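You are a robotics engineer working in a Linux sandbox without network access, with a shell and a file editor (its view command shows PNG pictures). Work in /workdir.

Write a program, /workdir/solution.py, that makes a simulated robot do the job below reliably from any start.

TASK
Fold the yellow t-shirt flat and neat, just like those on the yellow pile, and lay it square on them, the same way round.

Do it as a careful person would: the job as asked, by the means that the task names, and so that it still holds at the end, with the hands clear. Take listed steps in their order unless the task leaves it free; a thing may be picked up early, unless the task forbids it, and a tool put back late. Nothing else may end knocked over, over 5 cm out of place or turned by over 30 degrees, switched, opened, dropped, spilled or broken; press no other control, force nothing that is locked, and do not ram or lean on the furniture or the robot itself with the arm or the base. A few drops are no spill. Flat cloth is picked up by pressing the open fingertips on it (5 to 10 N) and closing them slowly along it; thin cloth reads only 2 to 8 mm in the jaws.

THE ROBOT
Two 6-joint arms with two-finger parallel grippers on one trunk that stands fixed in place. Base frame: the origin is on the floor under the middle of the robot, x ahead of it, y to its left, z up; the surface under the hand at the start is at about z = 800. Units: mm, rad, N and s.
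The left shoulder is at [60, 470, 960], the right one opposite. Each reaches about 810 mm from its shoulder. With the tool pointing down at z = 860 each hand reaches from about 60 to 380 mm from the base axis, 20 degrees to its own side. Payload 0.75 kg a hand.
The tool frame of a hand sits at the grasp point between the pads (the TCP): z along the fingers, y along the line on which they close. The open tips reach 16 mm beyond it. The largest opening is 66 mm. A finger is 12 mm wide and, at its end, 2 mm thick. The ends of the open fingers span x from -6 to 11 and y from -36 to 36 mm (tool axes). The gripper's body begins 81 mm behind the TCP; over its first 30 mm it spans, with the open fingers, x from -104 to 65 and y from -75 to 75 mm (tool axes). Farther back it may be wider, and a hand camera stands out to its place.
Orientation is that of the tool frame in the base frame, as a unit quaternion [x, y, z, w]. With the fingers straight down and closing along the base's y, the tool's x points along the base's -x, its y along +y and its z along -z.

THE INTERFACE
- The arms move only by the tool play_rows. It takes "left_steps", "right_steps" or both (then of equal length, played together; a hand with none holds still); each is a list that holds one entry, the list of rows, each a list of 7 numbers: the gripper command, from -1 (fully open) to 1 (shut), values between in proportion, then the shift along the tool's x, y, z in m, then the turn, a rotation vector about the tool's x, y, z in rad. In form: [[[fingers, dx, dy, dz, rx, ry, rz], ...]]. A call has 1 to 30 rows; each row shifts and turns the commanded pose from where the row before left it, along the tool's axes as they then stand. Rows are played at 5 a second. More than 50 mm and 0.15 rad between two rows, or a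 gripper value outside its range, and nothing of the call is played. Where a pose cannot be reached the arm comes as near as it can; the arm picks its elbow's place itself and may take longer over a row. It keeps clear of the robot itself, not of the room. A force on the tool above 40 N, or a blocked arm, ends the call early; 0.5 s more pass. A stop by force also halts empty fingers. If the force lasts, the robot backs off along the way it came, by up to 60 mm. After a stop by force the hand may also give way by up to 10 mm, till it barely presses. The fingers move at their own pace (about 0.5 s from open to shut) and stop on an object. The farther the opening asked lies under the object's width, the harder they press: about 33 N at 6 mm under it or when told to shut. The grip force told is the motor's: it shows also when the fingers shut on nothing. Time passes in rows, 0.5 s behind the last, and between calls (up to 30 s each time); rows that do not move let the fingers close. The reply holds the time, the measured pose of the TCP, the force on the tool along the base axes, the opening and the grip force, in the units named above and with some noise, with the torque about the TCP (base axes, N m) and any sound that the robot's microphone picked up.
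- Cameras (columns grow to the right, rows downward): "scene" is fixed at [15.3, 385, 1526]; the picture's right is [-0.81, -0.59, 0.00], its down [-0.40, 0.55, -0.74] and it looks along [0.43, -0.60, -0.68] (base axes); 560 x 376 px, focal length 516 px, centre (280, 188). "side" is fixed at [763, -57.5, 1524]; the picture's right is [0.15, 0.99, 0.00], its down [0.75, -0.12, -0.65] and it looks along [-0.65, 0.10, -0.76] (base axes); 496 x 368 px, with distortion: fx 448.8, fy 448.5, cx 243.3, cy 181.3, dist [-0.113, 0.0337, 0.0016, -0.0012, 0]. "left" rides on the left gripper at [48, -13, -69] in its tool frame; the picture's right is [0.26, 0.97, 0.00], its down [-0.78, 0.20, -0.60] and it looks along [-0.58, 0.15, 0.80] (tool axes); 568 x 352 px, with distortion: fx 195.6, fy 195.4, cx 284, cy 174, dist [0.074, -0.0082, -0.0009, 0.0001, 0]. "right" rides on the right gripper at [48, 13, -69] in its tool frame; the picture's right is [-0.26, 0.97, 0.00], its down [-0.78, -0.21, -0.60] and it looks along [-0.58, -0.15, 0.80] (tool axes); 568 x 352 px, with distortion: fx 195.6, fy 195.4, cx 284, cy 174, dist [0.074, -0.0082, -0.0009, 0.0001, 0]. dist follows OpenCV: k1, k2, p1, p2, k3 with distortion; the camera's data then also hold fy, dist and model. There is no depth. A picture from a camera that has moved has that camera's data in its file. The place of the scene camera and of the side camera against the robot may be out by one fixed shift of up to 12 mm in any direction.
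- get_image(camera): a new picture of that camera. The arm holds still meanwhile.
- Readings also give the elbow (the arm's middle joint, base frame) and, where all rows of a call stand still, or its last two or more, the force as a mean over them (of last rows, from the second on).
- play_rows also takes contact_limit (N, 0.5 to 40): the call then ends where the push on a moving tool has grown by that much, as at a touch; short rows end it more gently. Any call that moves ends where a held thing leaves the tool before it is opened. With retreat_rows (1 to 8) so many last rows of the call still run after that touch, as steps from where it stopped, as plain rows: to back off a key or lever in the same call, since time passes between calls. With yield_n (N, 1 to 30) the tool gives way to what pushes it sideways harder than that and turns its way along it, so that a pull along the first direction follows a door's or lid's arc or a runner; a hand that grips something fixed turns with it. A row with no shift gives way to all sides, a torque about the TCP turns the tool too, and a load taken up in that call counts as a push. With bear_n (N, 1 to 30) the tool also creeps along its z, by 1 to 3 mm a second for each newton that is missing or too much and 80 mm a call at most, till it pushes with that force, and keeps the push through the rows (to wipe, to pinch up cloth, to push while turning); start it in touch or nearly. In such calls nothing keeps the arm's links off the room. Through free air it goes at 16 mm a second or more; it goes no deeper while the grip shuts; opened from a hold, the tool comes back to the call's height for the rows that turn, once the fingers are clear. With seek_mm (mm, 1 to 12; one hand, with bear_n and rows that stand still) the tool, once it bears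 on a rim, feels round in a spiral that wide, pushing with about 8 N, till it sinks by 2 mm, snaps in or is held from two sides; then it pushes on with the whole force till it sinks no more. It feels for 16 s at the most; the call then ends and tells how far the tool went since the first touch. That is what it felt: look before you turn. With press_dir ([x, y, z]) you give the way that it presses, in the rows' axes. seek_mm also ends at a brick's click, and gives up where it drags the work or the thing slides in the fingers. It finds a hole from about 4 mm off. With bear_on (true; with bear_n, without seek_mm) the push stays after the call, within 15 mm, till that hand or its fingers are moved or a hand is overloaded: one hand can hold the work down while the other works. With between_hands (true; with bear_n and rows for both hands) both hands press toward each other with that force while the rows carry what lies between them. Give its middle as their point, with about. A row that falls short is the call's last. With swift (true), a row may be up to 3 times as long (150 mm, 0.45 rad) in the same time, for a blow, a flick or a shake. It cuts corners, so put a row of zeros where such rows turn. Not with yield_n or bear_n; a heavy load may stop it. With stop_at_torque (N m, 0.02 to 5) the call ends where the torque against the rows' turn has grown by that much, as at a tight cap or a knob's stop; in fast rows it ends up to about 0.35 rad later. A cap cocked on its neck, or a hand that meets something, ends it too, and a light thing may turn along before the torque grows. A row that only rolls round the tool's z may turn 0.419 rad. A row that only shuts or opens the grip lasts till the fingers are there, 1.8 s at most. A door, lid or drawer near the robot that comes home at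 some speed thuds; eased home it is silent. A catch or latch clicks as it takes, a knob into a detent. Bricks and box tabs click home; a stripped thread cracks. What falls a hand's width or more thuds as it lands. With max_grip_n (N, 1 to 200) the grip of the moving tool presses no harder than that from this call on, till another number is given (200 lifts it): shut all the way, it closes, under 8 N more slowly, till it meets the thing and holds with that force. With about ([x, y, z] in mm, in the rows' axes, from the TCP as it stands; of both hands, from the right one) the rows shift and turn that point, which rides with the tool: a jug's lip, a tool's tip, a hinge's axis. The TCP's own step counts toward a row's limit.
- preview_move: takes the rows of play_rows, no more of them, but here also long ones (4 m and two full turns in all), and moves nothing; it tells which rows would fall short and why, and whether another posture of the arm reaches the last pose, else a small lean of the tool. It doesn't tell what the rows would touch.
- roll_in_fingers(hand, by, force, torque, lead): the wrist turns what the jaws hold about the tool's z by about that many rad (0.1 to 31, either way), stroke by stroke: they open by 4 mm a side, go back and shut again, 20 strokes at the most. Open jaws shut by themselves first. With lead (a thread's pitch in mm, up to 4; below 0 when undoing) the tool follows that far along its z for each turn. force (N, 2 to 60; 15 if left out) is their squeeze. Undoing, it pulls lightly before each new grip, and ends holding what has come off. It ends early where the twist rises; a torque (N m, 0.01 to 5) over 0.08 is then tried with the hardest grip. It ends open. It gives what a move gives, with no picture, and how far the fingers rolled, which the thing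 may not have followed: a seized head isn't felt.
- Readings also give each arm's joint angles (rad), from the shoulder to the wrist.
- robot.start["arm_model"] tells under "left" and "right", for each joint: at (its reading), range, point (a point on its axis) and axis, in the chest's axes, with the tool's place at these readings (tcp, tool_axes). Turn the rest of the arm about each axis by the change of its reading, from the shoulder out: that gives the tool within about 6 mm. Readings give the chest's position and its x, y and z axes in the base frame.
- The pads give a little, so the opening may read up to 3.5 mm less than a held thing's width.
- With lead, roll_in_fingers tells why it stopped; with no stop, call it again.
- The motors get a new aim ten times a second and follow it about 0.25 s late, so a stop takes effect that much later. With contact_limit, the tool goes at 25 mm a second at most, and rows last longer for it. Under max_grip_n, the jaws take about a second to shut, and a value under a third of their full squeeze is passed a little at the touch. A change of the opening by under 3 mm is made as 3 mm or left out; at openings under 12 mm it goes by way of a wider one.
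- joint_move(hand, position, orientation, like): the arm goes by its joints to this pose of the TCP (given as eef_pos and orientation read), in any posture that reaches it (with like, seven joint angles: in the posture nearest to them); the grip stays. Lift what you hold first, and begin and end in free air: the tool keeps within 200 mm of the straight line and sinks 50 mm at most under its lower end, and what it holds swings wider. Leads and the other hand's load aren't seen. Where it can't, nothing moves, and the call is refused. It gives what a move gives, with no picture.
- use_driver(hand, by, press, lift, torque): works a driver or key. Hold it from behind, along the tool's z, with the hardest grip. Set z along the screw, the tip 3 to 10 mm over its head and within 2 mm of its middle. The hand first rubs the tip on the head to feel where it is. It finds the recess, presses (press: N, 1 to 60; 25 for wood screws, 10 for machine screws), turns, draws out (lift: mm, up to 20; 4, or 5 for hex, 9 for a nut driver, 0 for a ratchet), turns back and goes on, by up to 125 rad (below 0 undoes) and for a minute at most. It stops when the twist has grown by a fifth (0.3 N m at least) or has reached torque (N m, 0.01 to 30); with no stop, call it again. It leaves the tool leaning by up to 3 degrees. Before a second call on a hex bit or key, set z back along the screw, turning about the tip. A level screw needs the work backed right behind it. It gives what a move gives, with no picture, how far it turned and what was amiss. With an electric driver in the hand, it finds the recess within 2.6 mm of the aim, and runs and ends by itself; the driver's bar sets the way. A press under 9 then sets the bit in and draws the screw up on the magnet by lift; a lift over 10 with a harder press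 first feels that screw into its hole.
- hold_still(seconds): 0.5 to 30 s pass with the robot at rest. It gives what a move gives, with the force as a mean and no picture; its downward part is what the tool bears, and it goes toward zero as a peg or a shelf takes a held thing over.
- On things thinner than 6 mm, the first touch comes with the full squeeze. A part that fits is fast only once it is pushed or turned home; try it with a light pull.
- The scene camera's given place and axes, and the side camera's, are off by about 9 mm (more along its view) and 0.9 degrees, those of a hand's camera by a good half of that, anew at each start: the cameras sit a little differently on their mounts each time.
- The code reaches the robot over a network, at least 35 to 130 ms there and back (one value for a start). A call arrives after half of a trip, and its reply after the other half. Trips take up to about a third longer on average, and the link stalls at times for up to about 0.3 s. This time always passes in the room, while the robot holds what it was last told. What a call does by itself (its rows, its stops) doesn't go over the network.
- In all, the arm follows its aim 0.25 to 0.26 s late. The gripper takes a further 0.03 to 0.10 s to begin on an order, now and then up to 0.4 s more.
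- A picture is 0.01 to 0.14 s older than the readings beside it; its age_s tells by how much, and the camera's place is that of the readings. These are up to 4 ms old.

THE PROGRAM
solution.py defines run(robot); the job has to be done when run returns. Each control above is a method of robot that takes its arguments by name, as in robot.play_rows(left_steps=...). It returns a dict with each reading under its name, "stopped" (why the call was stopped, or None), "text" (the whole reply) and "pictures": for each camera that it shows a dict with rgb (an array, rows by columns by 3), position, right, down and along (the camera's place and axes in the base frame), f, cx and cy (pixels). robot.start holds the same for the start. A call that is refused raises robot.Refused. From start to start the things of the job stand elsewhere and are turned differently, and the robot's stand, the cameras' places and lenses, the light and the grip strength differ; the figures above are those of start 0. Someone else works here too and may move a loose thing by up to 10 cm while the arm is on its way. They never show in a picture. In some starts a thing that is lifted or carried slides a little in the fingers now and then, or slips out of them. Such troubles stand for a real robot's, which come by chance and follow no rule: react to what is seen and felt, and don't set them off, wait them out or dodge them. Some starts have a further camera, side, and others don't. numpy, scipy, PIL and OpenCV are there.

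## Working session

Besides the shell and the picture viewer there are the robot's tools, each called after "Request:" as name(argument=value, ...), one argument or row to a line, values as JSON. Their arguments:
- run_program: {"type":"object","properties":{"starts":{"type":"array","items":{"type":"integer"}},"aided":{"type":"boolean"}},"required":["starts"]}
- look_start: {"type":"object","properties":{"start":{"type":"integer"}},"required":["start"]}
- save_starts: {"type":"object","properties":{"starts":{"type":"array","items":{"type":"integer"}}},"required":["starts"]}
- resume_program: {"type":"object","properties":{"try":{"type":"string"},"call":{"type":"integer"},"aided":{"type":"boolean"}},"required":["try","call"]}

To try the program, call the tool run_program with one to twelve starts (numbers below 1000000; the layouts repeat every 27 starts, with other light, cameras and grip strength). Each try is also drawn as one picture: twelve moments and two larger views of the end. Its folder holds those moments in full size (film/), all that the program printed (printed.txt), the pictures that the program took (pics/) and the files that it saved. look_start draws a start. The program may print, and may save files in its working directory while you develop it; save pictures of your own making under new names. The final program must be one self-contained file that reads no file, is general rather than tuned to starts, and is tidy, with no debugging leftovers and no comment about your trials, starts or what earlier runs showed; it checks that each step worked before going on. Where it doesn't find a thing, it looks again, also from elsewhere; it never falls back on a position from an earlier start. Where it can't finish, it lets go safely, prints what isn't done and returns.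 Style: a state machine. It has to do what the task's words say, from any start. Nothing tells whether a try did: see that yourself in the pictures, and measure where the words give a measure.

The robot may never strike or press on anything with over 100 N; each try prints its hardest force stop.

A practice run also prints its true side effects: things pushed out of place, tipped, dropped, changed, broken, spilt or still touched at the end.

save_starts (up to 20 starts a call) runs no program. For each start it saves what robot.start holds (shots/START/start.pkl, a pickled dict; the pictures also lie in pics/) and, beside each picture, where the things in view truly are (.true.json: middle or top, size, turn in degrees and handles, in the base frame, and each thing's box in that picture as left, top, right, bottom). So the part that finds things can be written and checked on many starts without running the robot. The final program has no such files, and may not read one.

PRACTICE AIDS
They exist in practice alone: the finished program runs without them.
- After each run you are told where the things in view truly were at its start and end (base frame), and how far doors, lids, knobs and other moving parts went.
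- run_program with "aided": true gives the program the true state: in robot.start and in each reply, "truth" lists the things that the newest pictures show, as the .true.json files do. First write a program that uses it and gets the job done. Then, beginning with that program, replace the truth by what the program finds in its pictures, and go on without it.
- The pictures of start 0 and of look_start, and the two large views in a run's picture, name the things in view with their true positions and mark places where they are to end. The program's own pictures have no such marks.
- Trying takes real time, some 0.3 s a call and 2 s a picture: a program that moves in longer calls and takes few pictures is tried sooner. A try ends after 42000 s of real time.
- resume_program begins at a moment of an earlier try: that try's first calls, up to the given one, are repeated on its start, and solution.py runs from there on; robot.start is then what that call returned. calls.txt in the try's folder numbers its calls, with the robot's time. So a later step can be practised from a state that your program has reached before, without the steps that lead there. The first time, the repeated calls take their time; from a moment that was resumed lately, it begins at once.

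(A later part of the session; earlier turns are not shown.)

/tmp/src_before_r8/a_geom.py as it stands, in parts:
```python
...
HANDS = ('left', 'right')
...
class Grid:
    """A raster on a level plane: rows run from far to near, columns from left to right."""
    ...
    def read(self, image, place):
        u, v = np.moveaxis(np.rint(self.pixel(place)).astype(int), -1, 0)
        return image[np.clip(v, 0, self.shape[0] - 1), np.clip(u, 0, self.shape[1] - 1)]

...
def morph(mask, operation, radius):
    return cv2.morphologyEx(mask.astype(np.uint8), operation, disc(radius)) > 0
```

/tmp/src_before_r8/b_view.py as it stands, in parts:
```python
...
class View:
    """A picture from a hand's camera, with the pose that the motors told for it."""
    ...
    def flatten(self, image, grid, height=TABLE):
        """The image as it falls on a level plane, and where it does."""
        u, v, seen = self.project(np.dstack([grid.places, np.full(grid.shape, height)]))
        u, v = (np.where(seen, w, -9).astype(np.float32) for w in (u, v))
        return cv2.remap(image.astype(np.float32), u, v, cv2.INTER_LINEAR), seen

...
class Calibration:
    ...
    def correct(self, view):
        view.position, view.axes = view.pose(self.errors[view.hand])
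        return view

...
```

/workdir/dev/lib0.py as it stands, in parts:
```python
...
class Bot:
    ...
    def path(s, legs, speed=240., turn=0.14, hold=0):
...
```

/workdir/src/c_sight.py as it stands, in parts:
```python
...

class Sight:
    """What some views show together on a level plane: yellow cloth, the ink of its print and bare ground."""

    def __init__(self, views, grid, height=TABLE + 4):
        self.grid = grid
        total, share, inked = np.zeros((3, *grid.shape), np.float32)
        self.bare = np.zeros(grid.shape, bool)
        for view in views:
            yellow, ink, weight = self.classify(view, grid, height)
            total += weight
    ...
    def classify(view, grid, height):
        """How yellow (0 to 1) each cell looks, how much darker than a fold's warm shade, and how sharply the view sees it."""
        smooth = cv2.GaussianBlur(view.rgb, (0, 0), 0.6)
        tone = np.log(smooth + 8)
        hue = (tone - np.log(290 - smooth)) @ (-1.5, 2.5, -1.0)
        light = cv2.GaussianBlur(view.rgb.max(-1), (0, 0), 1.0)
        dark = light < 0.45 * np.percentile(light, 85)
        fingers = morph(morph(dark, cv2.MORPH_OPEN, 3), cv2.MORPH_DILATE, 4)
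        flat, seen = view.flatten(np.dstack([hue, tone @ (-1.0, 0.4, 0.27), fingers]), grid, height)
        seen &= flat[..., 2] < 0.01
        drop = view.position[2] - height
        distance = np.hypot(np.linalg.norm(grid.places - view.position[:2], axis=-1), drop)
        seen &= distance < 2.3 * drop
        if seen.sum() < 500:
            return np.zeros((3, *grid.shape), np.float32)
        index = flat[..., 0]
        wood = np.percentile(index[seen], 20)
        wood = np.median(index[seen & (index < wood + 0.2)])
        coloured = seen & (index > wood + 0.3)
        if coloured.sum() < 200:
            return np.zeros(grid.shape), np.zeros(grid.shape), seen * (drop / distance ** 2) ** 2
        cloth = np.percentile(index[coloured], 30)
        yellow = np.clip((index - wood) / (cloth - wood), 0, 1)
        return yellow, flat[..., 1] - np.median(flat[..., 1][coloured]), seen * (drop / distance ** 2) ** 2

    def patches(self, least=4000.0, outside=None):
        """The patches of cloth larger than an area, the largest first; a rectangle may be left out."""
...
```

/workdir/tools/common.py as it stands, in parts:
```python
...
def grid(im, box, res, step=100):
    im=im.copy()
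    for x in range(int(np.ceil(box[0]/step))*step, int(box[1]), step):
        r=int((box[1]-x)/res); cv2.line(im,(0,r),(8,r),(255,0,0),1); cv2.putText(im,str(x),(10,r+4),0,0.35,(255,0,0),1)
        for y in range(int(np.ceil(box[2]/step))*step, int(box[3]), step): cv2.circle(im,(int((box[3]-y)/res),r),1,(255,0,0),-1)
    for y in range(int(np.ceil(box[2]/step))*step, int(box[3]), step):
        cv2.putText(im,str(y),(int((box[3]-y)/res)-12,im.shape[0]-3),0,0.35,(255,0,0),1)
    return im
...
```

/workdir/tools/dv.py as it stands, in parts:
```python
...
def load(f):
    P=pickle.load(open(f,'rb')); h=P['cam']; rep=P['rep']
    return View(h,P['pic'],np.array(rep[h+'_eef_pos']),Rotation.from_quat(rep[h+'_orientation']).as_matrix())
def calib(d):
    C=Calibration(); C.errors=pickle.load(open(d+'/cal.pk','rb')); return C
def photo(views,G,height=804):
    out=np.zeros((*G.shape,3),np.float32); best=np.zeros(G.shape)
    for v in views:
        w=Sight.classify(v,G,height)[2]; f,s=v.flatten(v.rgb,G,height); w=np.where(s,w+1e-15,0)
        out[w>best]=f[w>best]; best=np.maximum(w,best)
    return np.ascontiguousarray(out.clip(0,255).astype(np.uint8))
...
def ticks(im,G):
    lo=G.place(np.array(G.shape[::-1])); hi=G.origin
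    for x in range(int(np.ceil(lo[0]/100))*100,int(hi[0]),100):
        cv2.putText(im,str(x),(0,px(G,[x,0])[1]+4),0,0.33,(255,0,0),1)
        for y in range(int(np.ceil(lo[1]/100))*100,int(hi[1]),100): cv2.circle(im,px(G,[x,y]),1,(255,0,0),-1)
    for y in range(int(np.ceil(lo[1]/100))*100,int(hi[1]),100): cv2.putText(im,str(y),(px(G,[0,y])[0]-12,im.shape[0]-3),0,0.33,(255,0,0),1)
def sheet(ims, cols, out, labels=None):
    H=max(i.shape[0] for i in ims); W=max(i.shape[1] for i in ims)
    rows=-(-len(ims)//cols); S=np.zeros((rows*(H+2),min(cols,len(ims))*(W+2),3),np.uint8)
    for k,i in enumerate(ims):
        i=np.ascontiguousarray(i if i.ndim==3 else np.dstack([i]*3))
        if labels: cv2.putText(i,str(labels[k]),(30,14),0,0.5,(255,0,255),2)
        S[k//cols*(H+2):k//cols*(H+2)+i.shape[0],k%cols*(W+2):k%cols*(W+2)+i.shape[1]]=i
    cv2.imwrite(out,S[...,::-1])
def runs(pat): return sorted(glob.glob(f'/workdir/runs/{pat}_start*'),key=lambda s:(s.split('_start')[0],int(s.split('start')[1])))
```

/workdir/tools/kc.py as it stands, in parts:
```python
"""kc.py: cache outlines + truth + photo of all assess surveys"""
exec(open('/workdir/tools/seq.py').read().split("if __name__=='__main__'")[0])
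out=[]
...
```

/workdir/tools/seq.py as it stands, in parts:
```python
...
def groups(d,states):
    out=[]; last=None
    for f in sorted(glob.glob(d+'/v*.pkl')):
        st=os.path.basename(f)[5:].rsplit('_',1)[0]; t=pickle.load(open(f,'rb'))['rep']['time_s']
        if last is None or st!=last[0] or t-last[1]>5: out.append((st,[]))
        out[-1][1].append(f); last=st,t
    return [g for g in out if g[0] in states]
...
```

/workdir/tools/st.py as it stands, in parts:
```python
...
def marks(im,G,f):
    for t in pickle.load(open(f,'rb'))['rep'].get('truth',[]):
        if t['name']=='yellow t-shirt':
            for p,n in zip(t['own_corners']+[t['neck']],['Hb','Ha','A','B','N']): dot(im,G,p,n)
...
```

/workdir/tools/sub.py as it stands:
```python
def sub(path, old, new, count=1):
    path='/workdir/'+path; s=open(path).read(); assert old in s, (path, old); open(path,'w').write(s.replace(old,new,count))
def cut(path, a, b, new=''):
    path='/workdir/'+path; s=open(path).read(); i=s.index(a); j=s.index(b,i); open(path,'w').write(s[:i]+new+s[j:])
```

```bash
cd /workdir; export OMP_NUM_THREADS=1; cat > tools/col.py <<'EOF'
"""col.py: cache wood / cloth colour samples per start and camera -> /tmp/col.pk"""
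exec(open('/workdir/tools/dv.py').read())
out={}
G=Grid(390,680,-380,230,4.)
def samples(v,c):
    sm=cv2.GaussianBlur(v.rgb,(0,0),0.6)
    light = cv2.GaussianBlur(v.rgb.max(-1), (0, 0), 1.0); dark = light < 0.45 * np.percentile(light, 85)
    fingers = morph(morph(dark, cv2.MORPH_OPEN, 3), cv2.MORPH_DILATE, 4)
    f,s=v.flatten(np.dstack([sm,fingers]),G,835); s&=f[...,3]<0.01
    d=np.linalg.norm(G.places-c,axis=-1); drop=v.position[2]-835
    s&=np.hypot(np.linalg.norm(G.places-v.position[:2],axis=-1),drop)<2.3*drop
    return f[s&(d>185)&(G.places[...,1]>c[1]-60)][:,:3], f[s&(d<50)][:,:3]
seen=set()
for d in sorted(glob.glob('/workdir/runs/0[23]*_start*')):
    n=int(d.split('start')[1].split('_')[0]); F=sorted(glob.glob(d+'/v0*_calibrate_*.pkl'))[:10]
    if n in seen or len(F)<10: continue
    T=[t for f in F for t in pickle.load(open(f,'rb'))['rep'].get('truth',[]) if t['name']=='yellow t-shirt']
    if not T: continue
    seen.add(n); c=np.array(T[0].get('centre',T[0].get('middle'))[:2])
    for h in HANDS:
        S=[samples(load(f),c) for f in F if f.endswith(h+'.pkl')]
        out[n,h]=np.vstack([s[0] for s in S]),np.vstack([s[1] for s in S])
for d in glob.glob('/workdir/shots/*'):
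    n=int(d.split('/')[-1])
    if n in seen: continue
    st=pickle.load(open(d+'/start.pkl','rb')); J=json.load(open(d+'/pics/000_scene.true.json')); J=J if isinstance(J,list) else J.get('things',list(J.values())[0])
    T=[t for t in J if t['name']=='yellow t-shirt']; c=np.array(T[0]['centre'][:2])
    for h in HANDS:
        v=View(h,st['pictures'][h],np.array(st[h+'_eef_pos']),Rotation.from_quat(st[h+'_orientation']).as_matrix())
        out[n,h]=samples(v,c)
pickle.dump(out,open('/tmp/col.pk','wb')); print(len(out))
EOF
python3 tools/col.py; cat > /tmp/q.py <<'EOF'
import pickle,numpy as np
D=pickle.load(open('/tmp/col.pk','rb'))
rows=[]
for k,(w,c) in D.items():
    if len(w)<300: continue
    rows.append((np.median(w[:,0]),k,np.median(w,0).round().tolist(),np.percentile(w,95,axis=0).round().tolist(),(w[:,0]>252).mean().round(2),np.median(c,0).round().tolist() if len(c)>50 else None))
rows.sort(key=lambda r:r[0])
for r in rows[:5]+rows[-22:]: print(*r[1:])
print(len(rows))
EOF
python3 /tmp/q.py
```

```text
190
(302, 'left') [162.0, 152.0, 112.0] [168.0, 160.0, 125.0] 0.0 None
(12, 'left') [169.0, 150.0, 106.0] [175.0, 157.0, 114.0] 0.0 [158.0, 140.0, 71.0]
(185, 'right') [171.0, 153.0, 111.0] [182.0, 167.0, 135.0] 0.0 [158.0, 140.0, 59.0]
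(313, 'left') [174.0, 160.0, 117.0] [178.0, 165.0, 127.0] 0.0 None
(14, 'left') [175.0, 157.0, 113.0] [180.0, 164.0, 124.0] 0.0 None
(306, 'right') [232.0, 211.0, 169.0] [237.0, 218.0, 179.0] 0.0 None
(54, 'left') [232.0, 212.0, 162.0] [249.0, 228.0, 178.0] 0.02 [239.0, 222.0, 117.0]
(91, 'right') [232.0, 207.0, 160.0] [250.0, 229.0, 195.0] 0.03 [225.0, 200.0, 92.0]
(315, 'left') [233.0, 206.0, 158.0] [241.0, 216.0, 177.0] 0.0 None
(6, 'right') [234.0, 212.0, 172.0] [241.0, 221.0, 182.0] 0.0 [219.0, 196.0, 94.0]
(82, 'right') [235.0, 215.0, 177.0] [245.0, 225.0, 195.0] 0.0 [221.0, 198.0, 98.0]
(308, 'right') [235.0, 212.0, 173.0] [240.0, 217.0, 180.0] 0.0 [228.0, 204.0, 108.0]
(17, 'right') [236.0, 214.0, 169.0] [248.0, 226.0, 183.0] 0.0 [223.0, 200.0, 96.0]
(3, 'right') [237.0, 208.0, 165.0] [255.0, 237.0, 213.0] 0.22 [228.0, 200.0, 102.0]
(26, 'left') [238.0, 211.0, 152.0] [246.0, 221.0, 167.0] 0.0 None
(10, 'left') [238.0, 207.0, 150.0] [246.0, 216.0, 166.0] 0.0 [240.0, 211.0, 98.0]
(28, 'right') [240.0, 225.0, 194.0] [249.0, 236.0, 212.0] 0.0 [219.0, 202.0, 109.0]
(15, 'left') [241.0, 234.0, 193.0] [247.0, 242.0, 209.0] 0.0 None
(303, 'right') [241.0, 231.0, 180.0] [255.0, 255.0, 240.0] 0.18 [227.0, 219.0, 121.0]
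(94, 'left') [242.0, 215.0, 160.0] [252.0, 226.0, 174.0] 0.04 [245.0, 225.0, 124.0]
(303, 'left') [242.0, 228.0, 180.0] [248.0, 235.0, 192.0] 0.0 [245.0, 235.0, 137.0]
(99, 'right') [244.0, 231.0, 202.0] [255.0, 255.0, 241.0] 0.41 [231.0, 218.0, 127.0]
(300, 'left') [250.0, 227.0, 186.0] [255.0, 238.0, 204.0] 0.3 None
(23, 'left') [250.0, 232.0, 183.0] [255.0, 242.0, 201.0] 0.39 [222.0, 203.0, 97.0]
(23, 'right') [251.0, 226.0, 184.0] [255.0, 237.0, 197.0] 0.46 [245.0, 218.0, 109.0]
(202, 'right') [254.0, 237.0, 179.0] [255.0, 255.0, 202.0] 0.67 [254.0, 240.0, 114.0]
(148, 'right') [254.0, 246.0, 205.0] [255.0, 255.0, 232.0] 0.77 [237.0, 209.0, 102.0]
187
```

```bash
cd /workdir; export OMP_NUM_THREADS=1; cat > /tmp/q.py <<'EOF'
import pickle,numpy as np
D=pickle.load(open('/tmp/col.pk','rb'))
def lg(s,top=290): return np.log(s+8)-np.log(top-s)
def I0(a): return lg(a)@(-1.5,2.5,-1)
def imp(q,lo=246,top=290):
    def f(a):
        t=lg(a,top); warm=t[:,0]-t[:,1]; cl=a[:,0]>lo; br=(a[:,0]>200)&~cl
        u=np.percentile(warm[br],q) if br.sum()>20 else .45
        return t[:,1]-t[:,2]-1.5*np.where(cl,np.maximum(warm,u),warm)
    return f
def I3(a): return lg(a)@(0,1,-1)
def I4(a): return np.log(a+8)@(0,1,-1)*2
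C=dict(I0=I0,i50=imp(50),i70=imp(70),i90=imp(90),i70b=imp(70,240),i70c=imp(70,246,330),I3=I3,I4=I4)
res={k:[] for k in C}
for key,(w,c) in D.items():
    if len(w)<300 or len(c)<50: continue
    for k,f in C.items():
        v=f(np.vstack([w,c])); a,b=v[:len(w)],v[len(w):]
        wood=np.percentile(v,20); wood=np.median(v[v<wood+.2]); col=v>wood+.3
        cloth=np.percentile(v[col],30) if col.sum()>10 else wood+9
        res[k].append((key,((a-wood)/(cloth-wood)>.5).mean(),((b-wood)/(cloth-wood)<.5).mean(),np.percentile(a,98)-wood,np.percentile(b,5)-wood))
for k,R in res.items():
    print(k,len(R))
    for j,n,sg in ((1,'wood as cloth',-1),(2,'cloth as wood',-1),(3,'wood98',-1),(4,'cloth5',1)):
        print('   ',n,[(r[0][0],r[0][1][0],round(float(r[j]),2)) for r in sorted(R,key=lambda r:sg*r[j])[:6]])
EOF
python3 /tmp/q.py
```

```text
I0 161
    wood as cloth [(148, 'r', 0.55), (202, 'r', 0.47), (99, 'r', 0.21), (3, 'r', 0.02), (309, 'r', 0.01), (28, 'l', 0.01)]
    cloth as wood [(179, 'l', 0.18), (303, 'r', 0.17), (25, 'l', 0.14), (110, 'l', 0.09), (89, 'l', 0.08), (152, 'l', 0.08)]
    wood98 [(202, 'r', 1.1), (148, 'r', 1.07), (99, 'r', 0.44), (3, 'r', 0.37), (309, 'r', 0.28), (23, 'r', 0.25)]
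    cloth5 [(179, 'l', -0.09), (25, 'l', -0.04), (110, 'l', 0.1), (89, 'l', 0.16), (152, 'l', 0.17), (112, 'l', 0.17)]
i50 161
    wood as cloth [(202, 'r', 0.47), (309, 'r', 0.01), (28, 'l', 0.01), (99, 'l', 0.01), (3, 'r', 0.01), (178, 'l', 0.01)]
    cloth as wood [(179, 'l', 0.18), (303, 'r', 0.16), (303, 'l', 0.16), (25, 'l', 0.14), (110, 'l', 0.09), (89, 'l', 0.08)]
    wood98 [(202, 'r', 0.34), (3, 'r', 0.32), (148, 'r', 0.3), (309, 'r', 0.28), (304, 'r', 0.24), (308, 'r', 0.23)]
    cloth5 [(179, 'l', -0.09), (25, 'l', -0.04), (303, 'l', -0.03), (110, 'l', 0.1), (89, 'l', 0.16), (152, 'l', 0.17)]
i70 161
    wood as cloth [(309, 'r', 0.01), (28, 'l', 0.01), (3, 'r', 0.01), (99, 'l', 0.01), (202, 'r', 0.01), (178, 'l', 0.01)]
    cloth as wood [(179, 'l', 0.18), (303, 'l', 0.16), (303, 'r', 0.16), (25, 'l', 0.14), (110, 'l', 0.09), (89, 'l', 0.08)]
    wood98 [(3, 'r', 0.34), (202, 'r', 0.32), (309, 'r', 0.28), (148, 'r', 0.25), (304, 'r', 0.24), (178, 'r', 0.23)]
    cloth5 [(179, 'l', -0.09), (303, 'l', -0.05), (25, 'l', -0.04), (110, 'l', 0.1), (89, 'l', 0.16), (152, 'l', 0.17)]
i90 161
    wood as cloth [(309, 'r', 0.01), (28, 'l', 0.01), (3, 'r', 0.01), (99, 'l', 0.01), (178, 'l', 0.01), (63, 'l', 0.01)]
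    cloth as wood [(179, 'l', 0.18), (303, 'l', 0.17), (303, 'r', 0.16), (25, 'l', 0.14), (66, 'l', 0.11), (110, 'l', 0.09)]
    wood98 [(3, 'r', 0.36), (309, 'r', 0.28), (202, 'r', 0.26), (148, 'r', 0.25), (23, 'r', 0.25), (304, 'r', 0.24)]
    cloth5 [(179, 'l', -0.09), (303, 'l', -0.08), (25, 'l', -0.04), (110, 'l', 0.1), (89, 'l', 0.16), (152, 'l', 0.17)]
i70b 161
    wood as cloth [(202, 'r', 0.45), (309, 'r', 0.01), (28, 'l', 0.01), (3, 'r', 0.01), (99, 'l', 0.01), (178, 'l', 0.01)]
    cloth as wood [(179, 'l', 0.18), (303, 'l', 0.16), (303, 'r', 0.14), (25, 'l', 0.14), (110, 'l', 0.09), (89, 'l', 0.08)]
    wood98 [(3, 'r', 0.33), (202, 'r', 0.33), (148, 'r', 0.3), (309, 'r', 0.28), (304, 'r', 0.24), (178, 'r', 0.24)]
    cloth5 [(179, 'l', -0.09), (25, 'l', -0.04), (303, 'l', -0.03), (110, 'l', 0.1), (89, 'l', 0.16), (152, 'l', 0.17)]
i70c 161
    wood as cloth [(99, 'l', 0.01), (63, 'l', 0.01), (28, 'l', 0.01), (151, 'l', 0.01), (12, 'l', 0.01), (3, 'r', 0.01)]
    cloth as wood [(303, 'l', 0.22), (179, 'l', 0.17), (66, 'l', 0.16), (25, 'l', 0.14), (110, 'l', 0.09), (99, 'l', 0.09)]
    wood98 [(309, 'r', 0.24), (304, 'r', 0.24), (23, 'r', 0.23), (151, 'r', 0.22), (10, 'r', 0.21), (178, 'r', 0.21)]
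    cloth5 [(303, 'l', -0.14), (179, 'l', -0.09), (25, 'l', -0.04), (110, 'l', 0.11), (66, 'l', 0.12), (303, 'r', 0.13)]
I3 161
    wood as cloth [(7, 'r', 0.58), (304, 'r', 0.39), (10, 'r', 0.34), (8, 'r', 0.32), (151, 'r', 0.31), (305, 'r', 0.3)]
    cloth as wood [(303, 'l', 0.17), (25, 'l', 0.16), (179, 'l', 0.16), (66, 'l', 0.1), (303, 'r', 0.1), (89, 'l', 0.09)]
    wood98 [(151, 'r', 0.43), (7, 'r', 0.4), (304, 'r', 0.39), (10, 'r', 0.38), (39, 'r', 0.38), (8, 'r', 0.36)]
    cloth5 [(25, 'l', -0.17), (303, 'l', -0.04), (179, 'l', 0.01), (89, 'l', 0.1), (112, 'l', 0.13), (110, 'l', 0.16)]
I4 161
    wood as cloth [(318, 'r', 0.63), (21, 'r', 0.59), (317, 'r', 0.56), (20, 'r', 0.53), (7, 'r', 0.49), (302, 'r', 0.49)]
    cloth as wood [(99, 'l', 0.34), (303, 'l', 0.28), (66, 'l', 0.25), (148, 'l', 0.23), (178, 'l', 0.19), (303, 'r', 0.14)]
    wood98 [(7, 'r', 0.53), (304, 'r', 0.52), (151, 'r', 0.49), (75, 'r', 0.46), (8, 'r', 0.44), (94, 'r', 0.44)]
    cloth5 [(303, 'l', -0.19), (66, 'l', -0.03), (25, 'l', -0.02), (303, 'r', -0.01), (148, 'l', 0.01), (99, 'l', 0.01)]
```

```bash
cd /workdir; export OMP_NUM_THREADS=1; cp src/c_sight.py /tmp/c_sight_038.py; cat > /tmp/p.py <<'EOF'
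exec(open('/workdir/tools/sub.py').read())
S='src/c_sight.py'
sub(S,'''        hue = (tone - np.log(290 - smooth)) @ (-1.5, 2.5, -1.0)
''','')
sub(S,"np.dstack([hue, tone @","np.dstack([yellowness(smooth), tone @")
sub(S,'''class Sight:
''','''def yellowness(rgb):
    """A measure of colour that hardly changes with the light; where red is overexposed, it is inferred from green."""
    red, green, blue = np.moveaxis(np.log((rgb + 8) / (296 - rgb)), -1, 0)
    warmth, clipped = red - green, rgb[..., 0] > 246
    usual = np.percentile(np.append(warmth[~clipped & (rgb[..., 0] > 200)], 0.45), 75)
    return green - blue - 1.5 * np.where(clipped, np.maximum(warmth, usual), warmth)


class Sight:
''')
sub(S,"cloth = np.percentile(index[coloured], 30)","cloth = max(np.percentile(index[coloured], 30), wood + 0.52)")
EOF
python3 /tmp/p.py; cat > /tmp/q.py <<'EOF'
exec(open('/workdir/tools/st.py').read().split("if __name__")[0])
D=pickle.load(open('/tmp/col.pk','rb')); R=[]
for k,(w,c) in D.items():
    if len(w)>300 and len(c)>50:
        v=yellowness(np.vstack([w,c])); R.append(np.percentile(v[len(w):],30)-np.median(v[:len(w)]))
print(np.percentile(R,[0,2,5,25,50,75,100]).round(2).tolist())
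ims=[];lab=[]
for d,sl in (('038_start202',slice(12,17)),('037_start148',slice(12,24)),('027_start99',slice(12,24))):
  d='/workdir/runs/'+d; C=calib(d)
  F=[f for f in sorted(glob.glob(d+'/v*.pkl'))[sl] if 'right' in f][:4]
  G=Grid(230,810,-520,460,3.0)
  for f in F:
    v=C.correct(load(f)); y,ink,w=Sight.classify(v,G,804)
    ims+= [photo([v],G,804), np.dstack([((y*200+55)*(w>0)).astype(np.uint8)]*3)]; lab+=[d[-3:]+os.path.basename(f)[:12],'']
sheet(ims,4,'/workdir/view/a.png',lab)
EOF
python3 /tmp/q.py
```

```text
[0.34, 0.47, 0.51, 0.58, 0.63, 0.69, 0.84]
```

View /workdir/view/a.png

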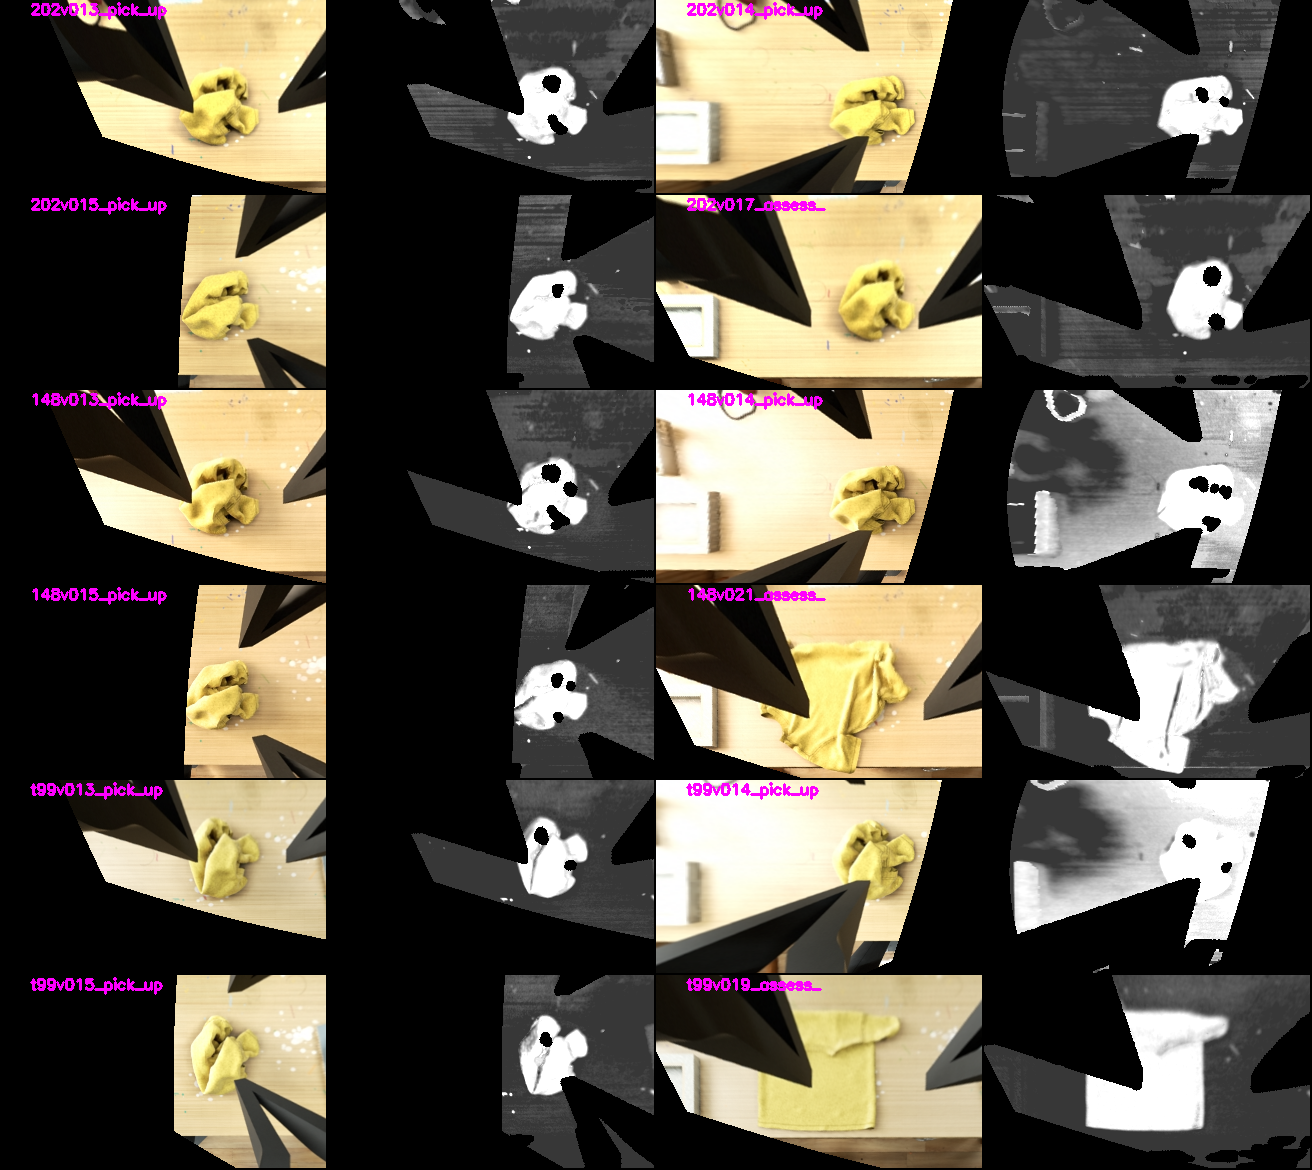

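```bash
cd /workdir; export OMP_NUM_THREADS=1; cat > /tmp/p.py <<'EOF'
exec(open('/workdir/tools/sub.py').read())
S='src/c_sight.py'
sub(S,"tone @ (-1.0, 0.4, 0.27), fingers]), grid, height)","tone @ (-1.0, 0.4, 0.27), fingers, smooth[..., 2]]), grid, height)")
sub(S,'''        if seen.sum() < 500:
            return np.zeros((3, *grid.shape), np.float32)
        index = flat[..., 0]
        wood = np.percentile(index[seen], 20)
        wood = np.median(index[seen & (index < wood + 0.2)])
''','''        index = flat[..., 0]
        matt = index[seen & (flat[..., 3] < 222)]
        if len(matt) < 500:
            return np.zeros((3, *grid.shape), np.float32)
        wood = np.percentile(matt, 20, method='nearest')
        for _ in range(3):
            wood = np.percentile(matt[np.abs(matt - wood - 0.04) < 0.18], 50, method='nearest')
''')
EOF
python3 /tmp/p.py; python3 -c "import numpy; print(numpy.__version__)"; cat > tools/cmpc.py <<'EOF'
"""old vs new classifier on all stored views"""
exec(open('/workdir/tools/st.py').read().split("if __name__")[0])
New=Sight; ns=dict(globals()); exec(open('/tmp/c_sight_038.py').read(),ns); Old=ns['Sight']
R=[]
for d in sorted(glob.glob('/workdir/runs/02[127]_start*')+glob.glob('/workdir/runs/03[678]_start*')):
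    if not os.path.exists(d+'/cal.pk'): continue
    C=calib(d)
    for f in sorted(glob.glob(d+'/v*.pkl'))[int(sys.argv[1])::2]:
        st=os.path.basename(f)[5:].rsplit('_',1)[0]
        if st in('fold_half',): continue
        G=Grid(130,850,-700,100,4.) if st in('fetch_pile','inspect','put_back','clear_pile') else Grid(230,810,-520,460,4.)
        v=C.correct(load(f)); a,_,w=Old.classify(v,G,804); b,_,w2=New.classify(v,G,804)
        a=(a>.5)&(w>0); b=(b>.5)&(w2>0)
        R.append(((b&~a).sum()*16,(a&~b).sum()*16,a.sum()*16,f,st))
pickle.dump(R,open('/tmp/cmpc%s.pk'%sys.argv[1],'wb'))
EOF
time (python3 tools/cmpc.py 0 & python3 tools/cmpc.py 1; wait); cat > /tmp/q.py <<'EOF'
exec(open('/workdir/tools/st.py').read().split("if __name__")[0])
New=Sight; ns=dict(globals()); exec(open('/tmp/c_sight_038.py').read(),ns); Old=ns['Sight']
R=pickle.load(open('/tmp/cmpc0.pk','rb'))+pickle.load(open('/tmp/cmpc1.pk','rb')); print(len(R))
for j in(0,1): print(np.percentile([r[j] for r in R],[50,90,99,99.7,100]))
ims=[];lab=[]
for r in sorted(R,key=lambda r:-r[0])[:8]+sorted([r for r in R if '202' not in r[3] and '148' not in r[3]],key=lambda r:-r[1])[:8]:
    f,st=r[3:]; v=calib(os.path.dirname(f)).correct(load(f)); print(r)
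    G=Grid(130,850,-700,100,3.) if st in('fetch_pile','inspect','put_back','clear_pile') else Grid(230,810,-520,460,3.)
    ims.append(photo([v],G,804)); lab.append(f.split('start')[1][:18])
    for K in(Old,New):
        y,_,w=K.classify(v,G,804); ims.append(np.dstack([((y*200+55)*(w>0)).astype(np.uint8)]*3)); lab.append('')
sheet(ims,6,'/workdir/view/a.png',lab)
EOF
python3 /tmp/q.py
```

```text
2.3.5
2367
[    0.     32.    448.    920.2 15440. ]
[    64.     502.4  74813.1 153862.7 199360. ]
(np.int64(15440), np.int64(46496), np.int64(59088), '/workdir/runs/038_start202/v012_calibrate_right.pkl', 'calibrate')
(np.int64(6768), np.int64(102848), np.int64(123680), '/workdir/runs/038_start202/v041_pick_up_right.pkl', 'pick_up')
(np.int64(1744), np.int64(208), np.int64(94032), '/workdir/runs/022_start66/v035_take_tail_left.pkl', 'take_tail')
(np.int64(1632), np.int64(2736), np.int64(77280), '/workdir/runs/037_start148/v019_take_tail_left.pkl', 'take_tail')
(np.int64(1184), np.int64(208), np.int64(78960), '/workdir/runs/022_start66/v019_take_tail_left.pkl', 'take_tail')
(np.int64(1120), np.int64(0), np.int64(80688), '/workdir/runs/022_start66/v044_take_tail_left.pkl', 'take_tail')
(np.int64(944), np.int64(8224), np.int64(42880), '/workdir/runs/027_start99/v003_calibrate_left.pkl', 'calibrate')
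(np.int64(928), np.int64(2096), np.int64(37488), '/workdir/runs/027_start94/v003_calibrate_left.pkl', 'calibrate')
(np.int64(0), np.int64(138176), np.int64(168032), '/workdir/runs/027_start94/v036_take_tail_left.pkl', 'take_tail')
(np.int64(0), np.int64(86416), np.int64(118464), '/workdir/runs/027_start99/v004_calibrate_right.pkl', 'calibrate')
(np.int64(0), np.int64(83312), np.int64(143648), '/workdir/runs/027_start99/v047_check_pack_right.pkl', 'check_pack')
(np.int64(0), np.int64(80736), np.int64(80736), '/workdir/runs/021_start45/v007_calibrate_left.pkl', 'calibrate')
(np.int64(0), np.int64(78752), np.int64(134448), '/workdir/runs/027_start99/v024_take_tail_left.pkl', 'take_tail')
(np.int64(0), np.int64(72784), np.int64(151296), '/workdir/runs/027_start82/v023_assess_right.pkl', 'assess')
(np.int64(0), np.int64(66720), np.int64(163568), '/workdir/runs/027_start99/v028_assess_left.pkl', 'assess')
(np.int64(0), np.int64(63408), np.int64(95776), '/workdir/runs/027_start99/v014_pick_up_right.pkl', 'pick_up')
real	1m16.373s
user	2m11.290s
sys	0m16.238s
```

View /workdir/view/a.png

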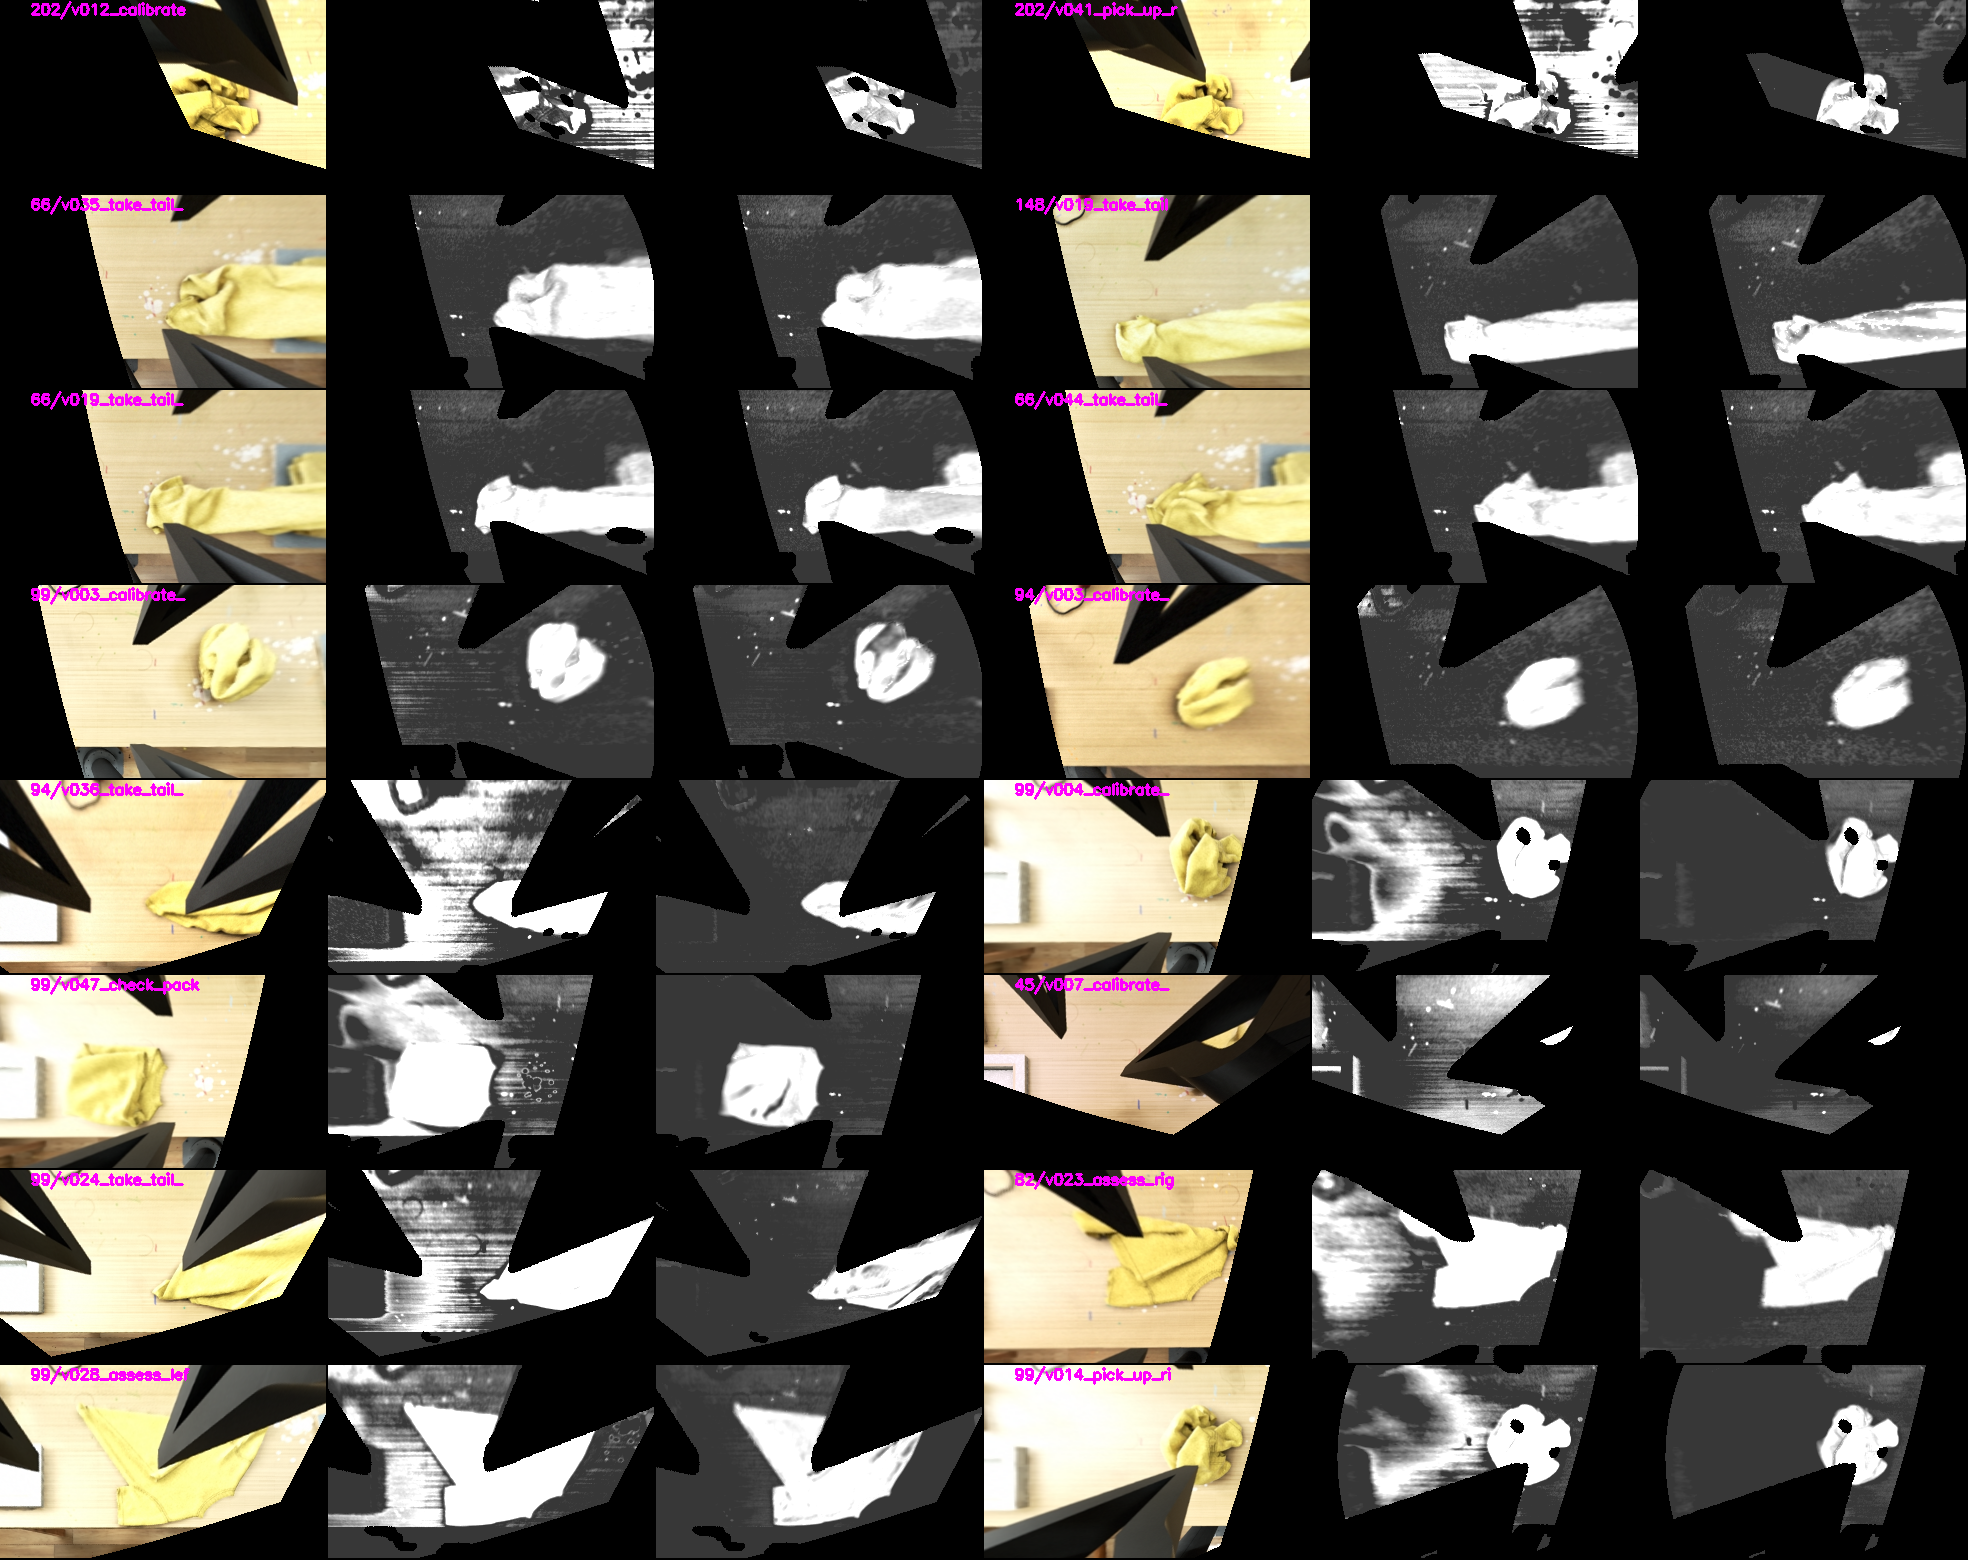

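```bash
cd /workdir; export OMP_NUM_THREADS=1; cat > /tmp/q.py <<'EOF'
exec(open('/workdir/tools/st.py').read().split("if __name__")[0])
New=Sight; ns=dict(globals()); exec(open('/tmp/c_sight_038.py').read(),ns); Old=ns['Sight']
R=pickle.load(open('/tmp/cmpc0.pk','rb'))+pickle.load(open('/tmp/cmpc1.pk','rb'))
L=[]
for r in R:
    if r[1]<1500: continue
    f,st=r[3:]; v=calib(os.path.dirname(f)).correct(load(f))
    G=Grid(130,850,-700,100,4.) if st in('fetch_pile','inspect','put_back','clear_pile') else Grid(230,810,-520,460,4.)
    a,_,w=Old.classify(v,G,804); b,_,w2=New.classify(v,G,804); p=v.flatten(v.rgb,G,804)[0]
    L.append((int(((a>.8)&(b<.5)&(w>0)&(p[...,2]<.66*p[...,1])).sum()*16),int(((a>.8)&(b<.15)&(w>0)&(p[...,2]<.66*p[...,1])).sum()*16),f[14:]))
for l in sorted(L)[::-1][:8]: print(l)
EOF
python3 /tmp/q.py; grep -E "^(==|   side|   smooth)" runs/038_start177/log.txt | cut -c1-120 | tail -32; cat tools/seq.py | head -12; python3 tools/seq.py 038 177 assess 2.2
```

```text
(25296, 16, '021_start27/v035_lay_flat_right.pkl')
(21808, 21808, '021_start28/v035_lay_flat_right.pkl')
(21664, 21664, '021_start32/v021_lay_flat_right.pkl')
(18848, 0, '021_start27/v029_lay_flat_right.pkl')
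(12000, 12000, '021_start28/v029_lay_flat_right.pkl')
(11040, 11040, '021_start40/v029_lay_flat_right.pkl')
(2048, 2048, '021_start45/v007_calibrate_left.pkl')
(1040, 1040, '027_start94/v007_calibrate_left.pkl')
   side 1 0 1 [  5.  -48.   28.8]
== lay_flat call 53 t 77.1
== assess call 61 t 94.9
   side 1 0 0 [  6.2 -13.3  71.9]
== lay_flat call 64 t 97.3
== assess call 72 t 115.3
   side 1 0 0 [ 2.7 -6.8 21.6]
   smooth [  2.7   2.8  14.1 104.5   1.4 226.3 274.6  37.5  25.3 457.9]
== lay_flat call 78 t 120.1
== assess call 86 t 136.0
   side 1 0 0 [ 4.7 -6.2 83.7]
== lay_flat call 92 t 141.0
== assess call 100 t 158.0
   side 1 0 1 [ 2.4 -4.9  9.3]
   smooth [  2.4   3.8  11.7 107.5   1.6 233.2 276.6  29.1  17.4 478. ]
== lay_flat call 106 t 162.8
== assess call 114 t 179.0
   side 1 0 0 [ 3.5 -5.1 70.9]
== lay_flat call 120 t 183.8
== assess call 128 t 200.4
   side 1 0 0 [ 3.5 -4.4 30.2]
   smooth [  3.5   5.2   7.3 113.5   0.9 229.1 276.9  15.8  48.5 473.6]
== pick_up call 134 t 205.2
== trail call 137 t 213.4
== take_tail call 138 t 217.4
== spread call 145 t 229.0
== assess call 151 t 240.9
   side 1 0 1 [  6.1 -45.    3.3]
== lay_flat call 154 t 242.9
== assess call 162 t 260.5
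   side 1 0 0 [  5.1 -10.2  25.6]
== lay_flat call 165 t 262.8
"""seq.py RUN starts|all states [res] [box]: ortho photos of each group of views made in these states"""
exec(open('/workdir/tools/st.py').read().split("if __name__")[0])
def groups(d,states):
    out=[]; last=None
    for f in sorted(glob.glob(d+'/v*.pkl')):
        st=os.path.basename(f)[5:].rsplit('_',1)[0]; t=pickle.load(open(f,'rb'))['rep']['time_s']
        if last is None or st!=last[0] or t-last[1]>5: out.append((st,[]))
        out[-1][1].append(f); last=st,t
    return [g for g in out if g[0] in states]
if __name__=='__main__':
    res=float(sys.argv[4]) if len(sys.argv)>4 else 2.; box=eval(sys.argv[5]) if len(sys.argv)>5 else (240,760,-380,320); G=Grid(*box,res); ims=[]; lab=[]
    for d in runs(sys.argv[1]):
```

View /workdir/view/a.png

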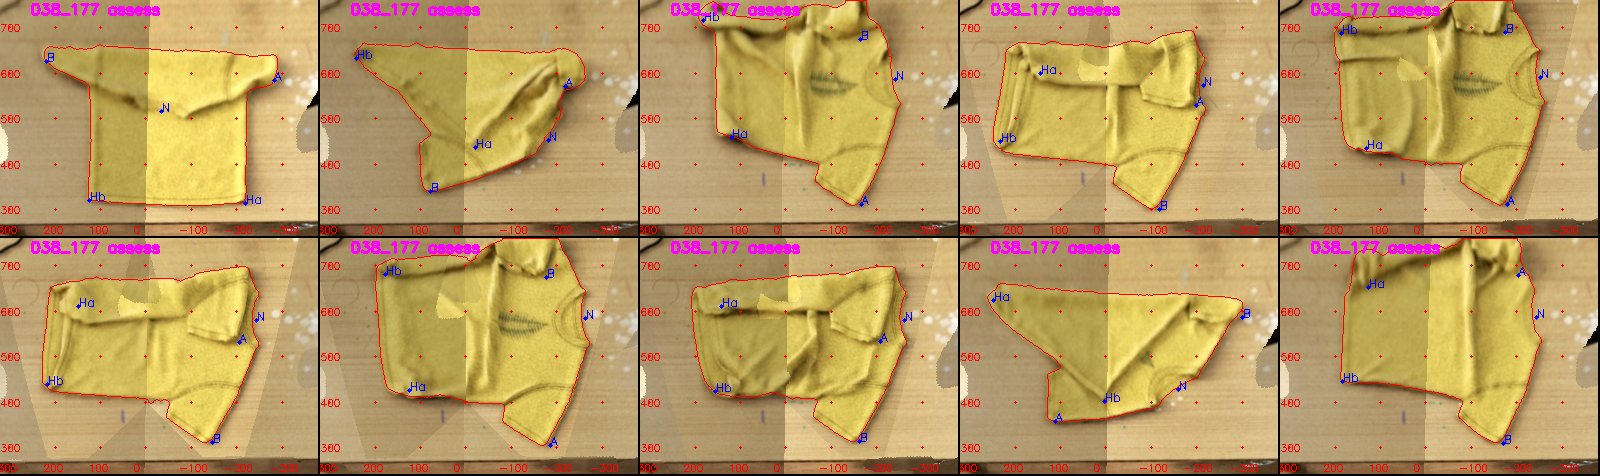

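```bash
cd /workdir; export OMP_NUM_THREADS=1; cat > tools/l1.py <<'EOF'
"""l1.py RUNS k: the survey before and after the k-th lay"""
exec(open('/workdir/tools/seq.py').read().split("if __name__=='__main__':\n    res")[0])
k=int(sys.argv[2]); ims=[];lab=[]
for R in sys.argv[1].split(','):
  for d in runs(R):
    if len(sys.argv)>3 and d.split('start')[-1] not in sys.argv[3].split(','): continue
    lays=[float(l.split()[-1]) for l in open(d+'/log.txt') if l.startswith('== lay_flat')]
    if len(lays)<k: continue
    C=calib(d); g=groups(d,['assess']); T=[pickle.load(open(x[1][0],'rb'))['rep']['time_s'] for x in g]
    i=[j for j,t in enumerate(T) if t>lays[k-1]]
    if not i: continue
    for j in (i[0]-1,i[0]):
        V=[C.correct(load(f)) for f in g[j][1]]; e=Sight(V,Grid(230,850,-380,330,4.)).patches()[0].centre
        G=Grid(e[0]-260,e[0]+200,-330,290,1.95); im=photo(V,G); ticks(im,G); marks(im,G,g[j][1][-1]); ims.append(im); lab.append(d.split('/')[-1].replace('start',''))
sheet(ims,6,'/workdir/view/a.png',lab)
EOF
python3 tools/l1.py 036,037,038 1
```

```text
(no output)
```

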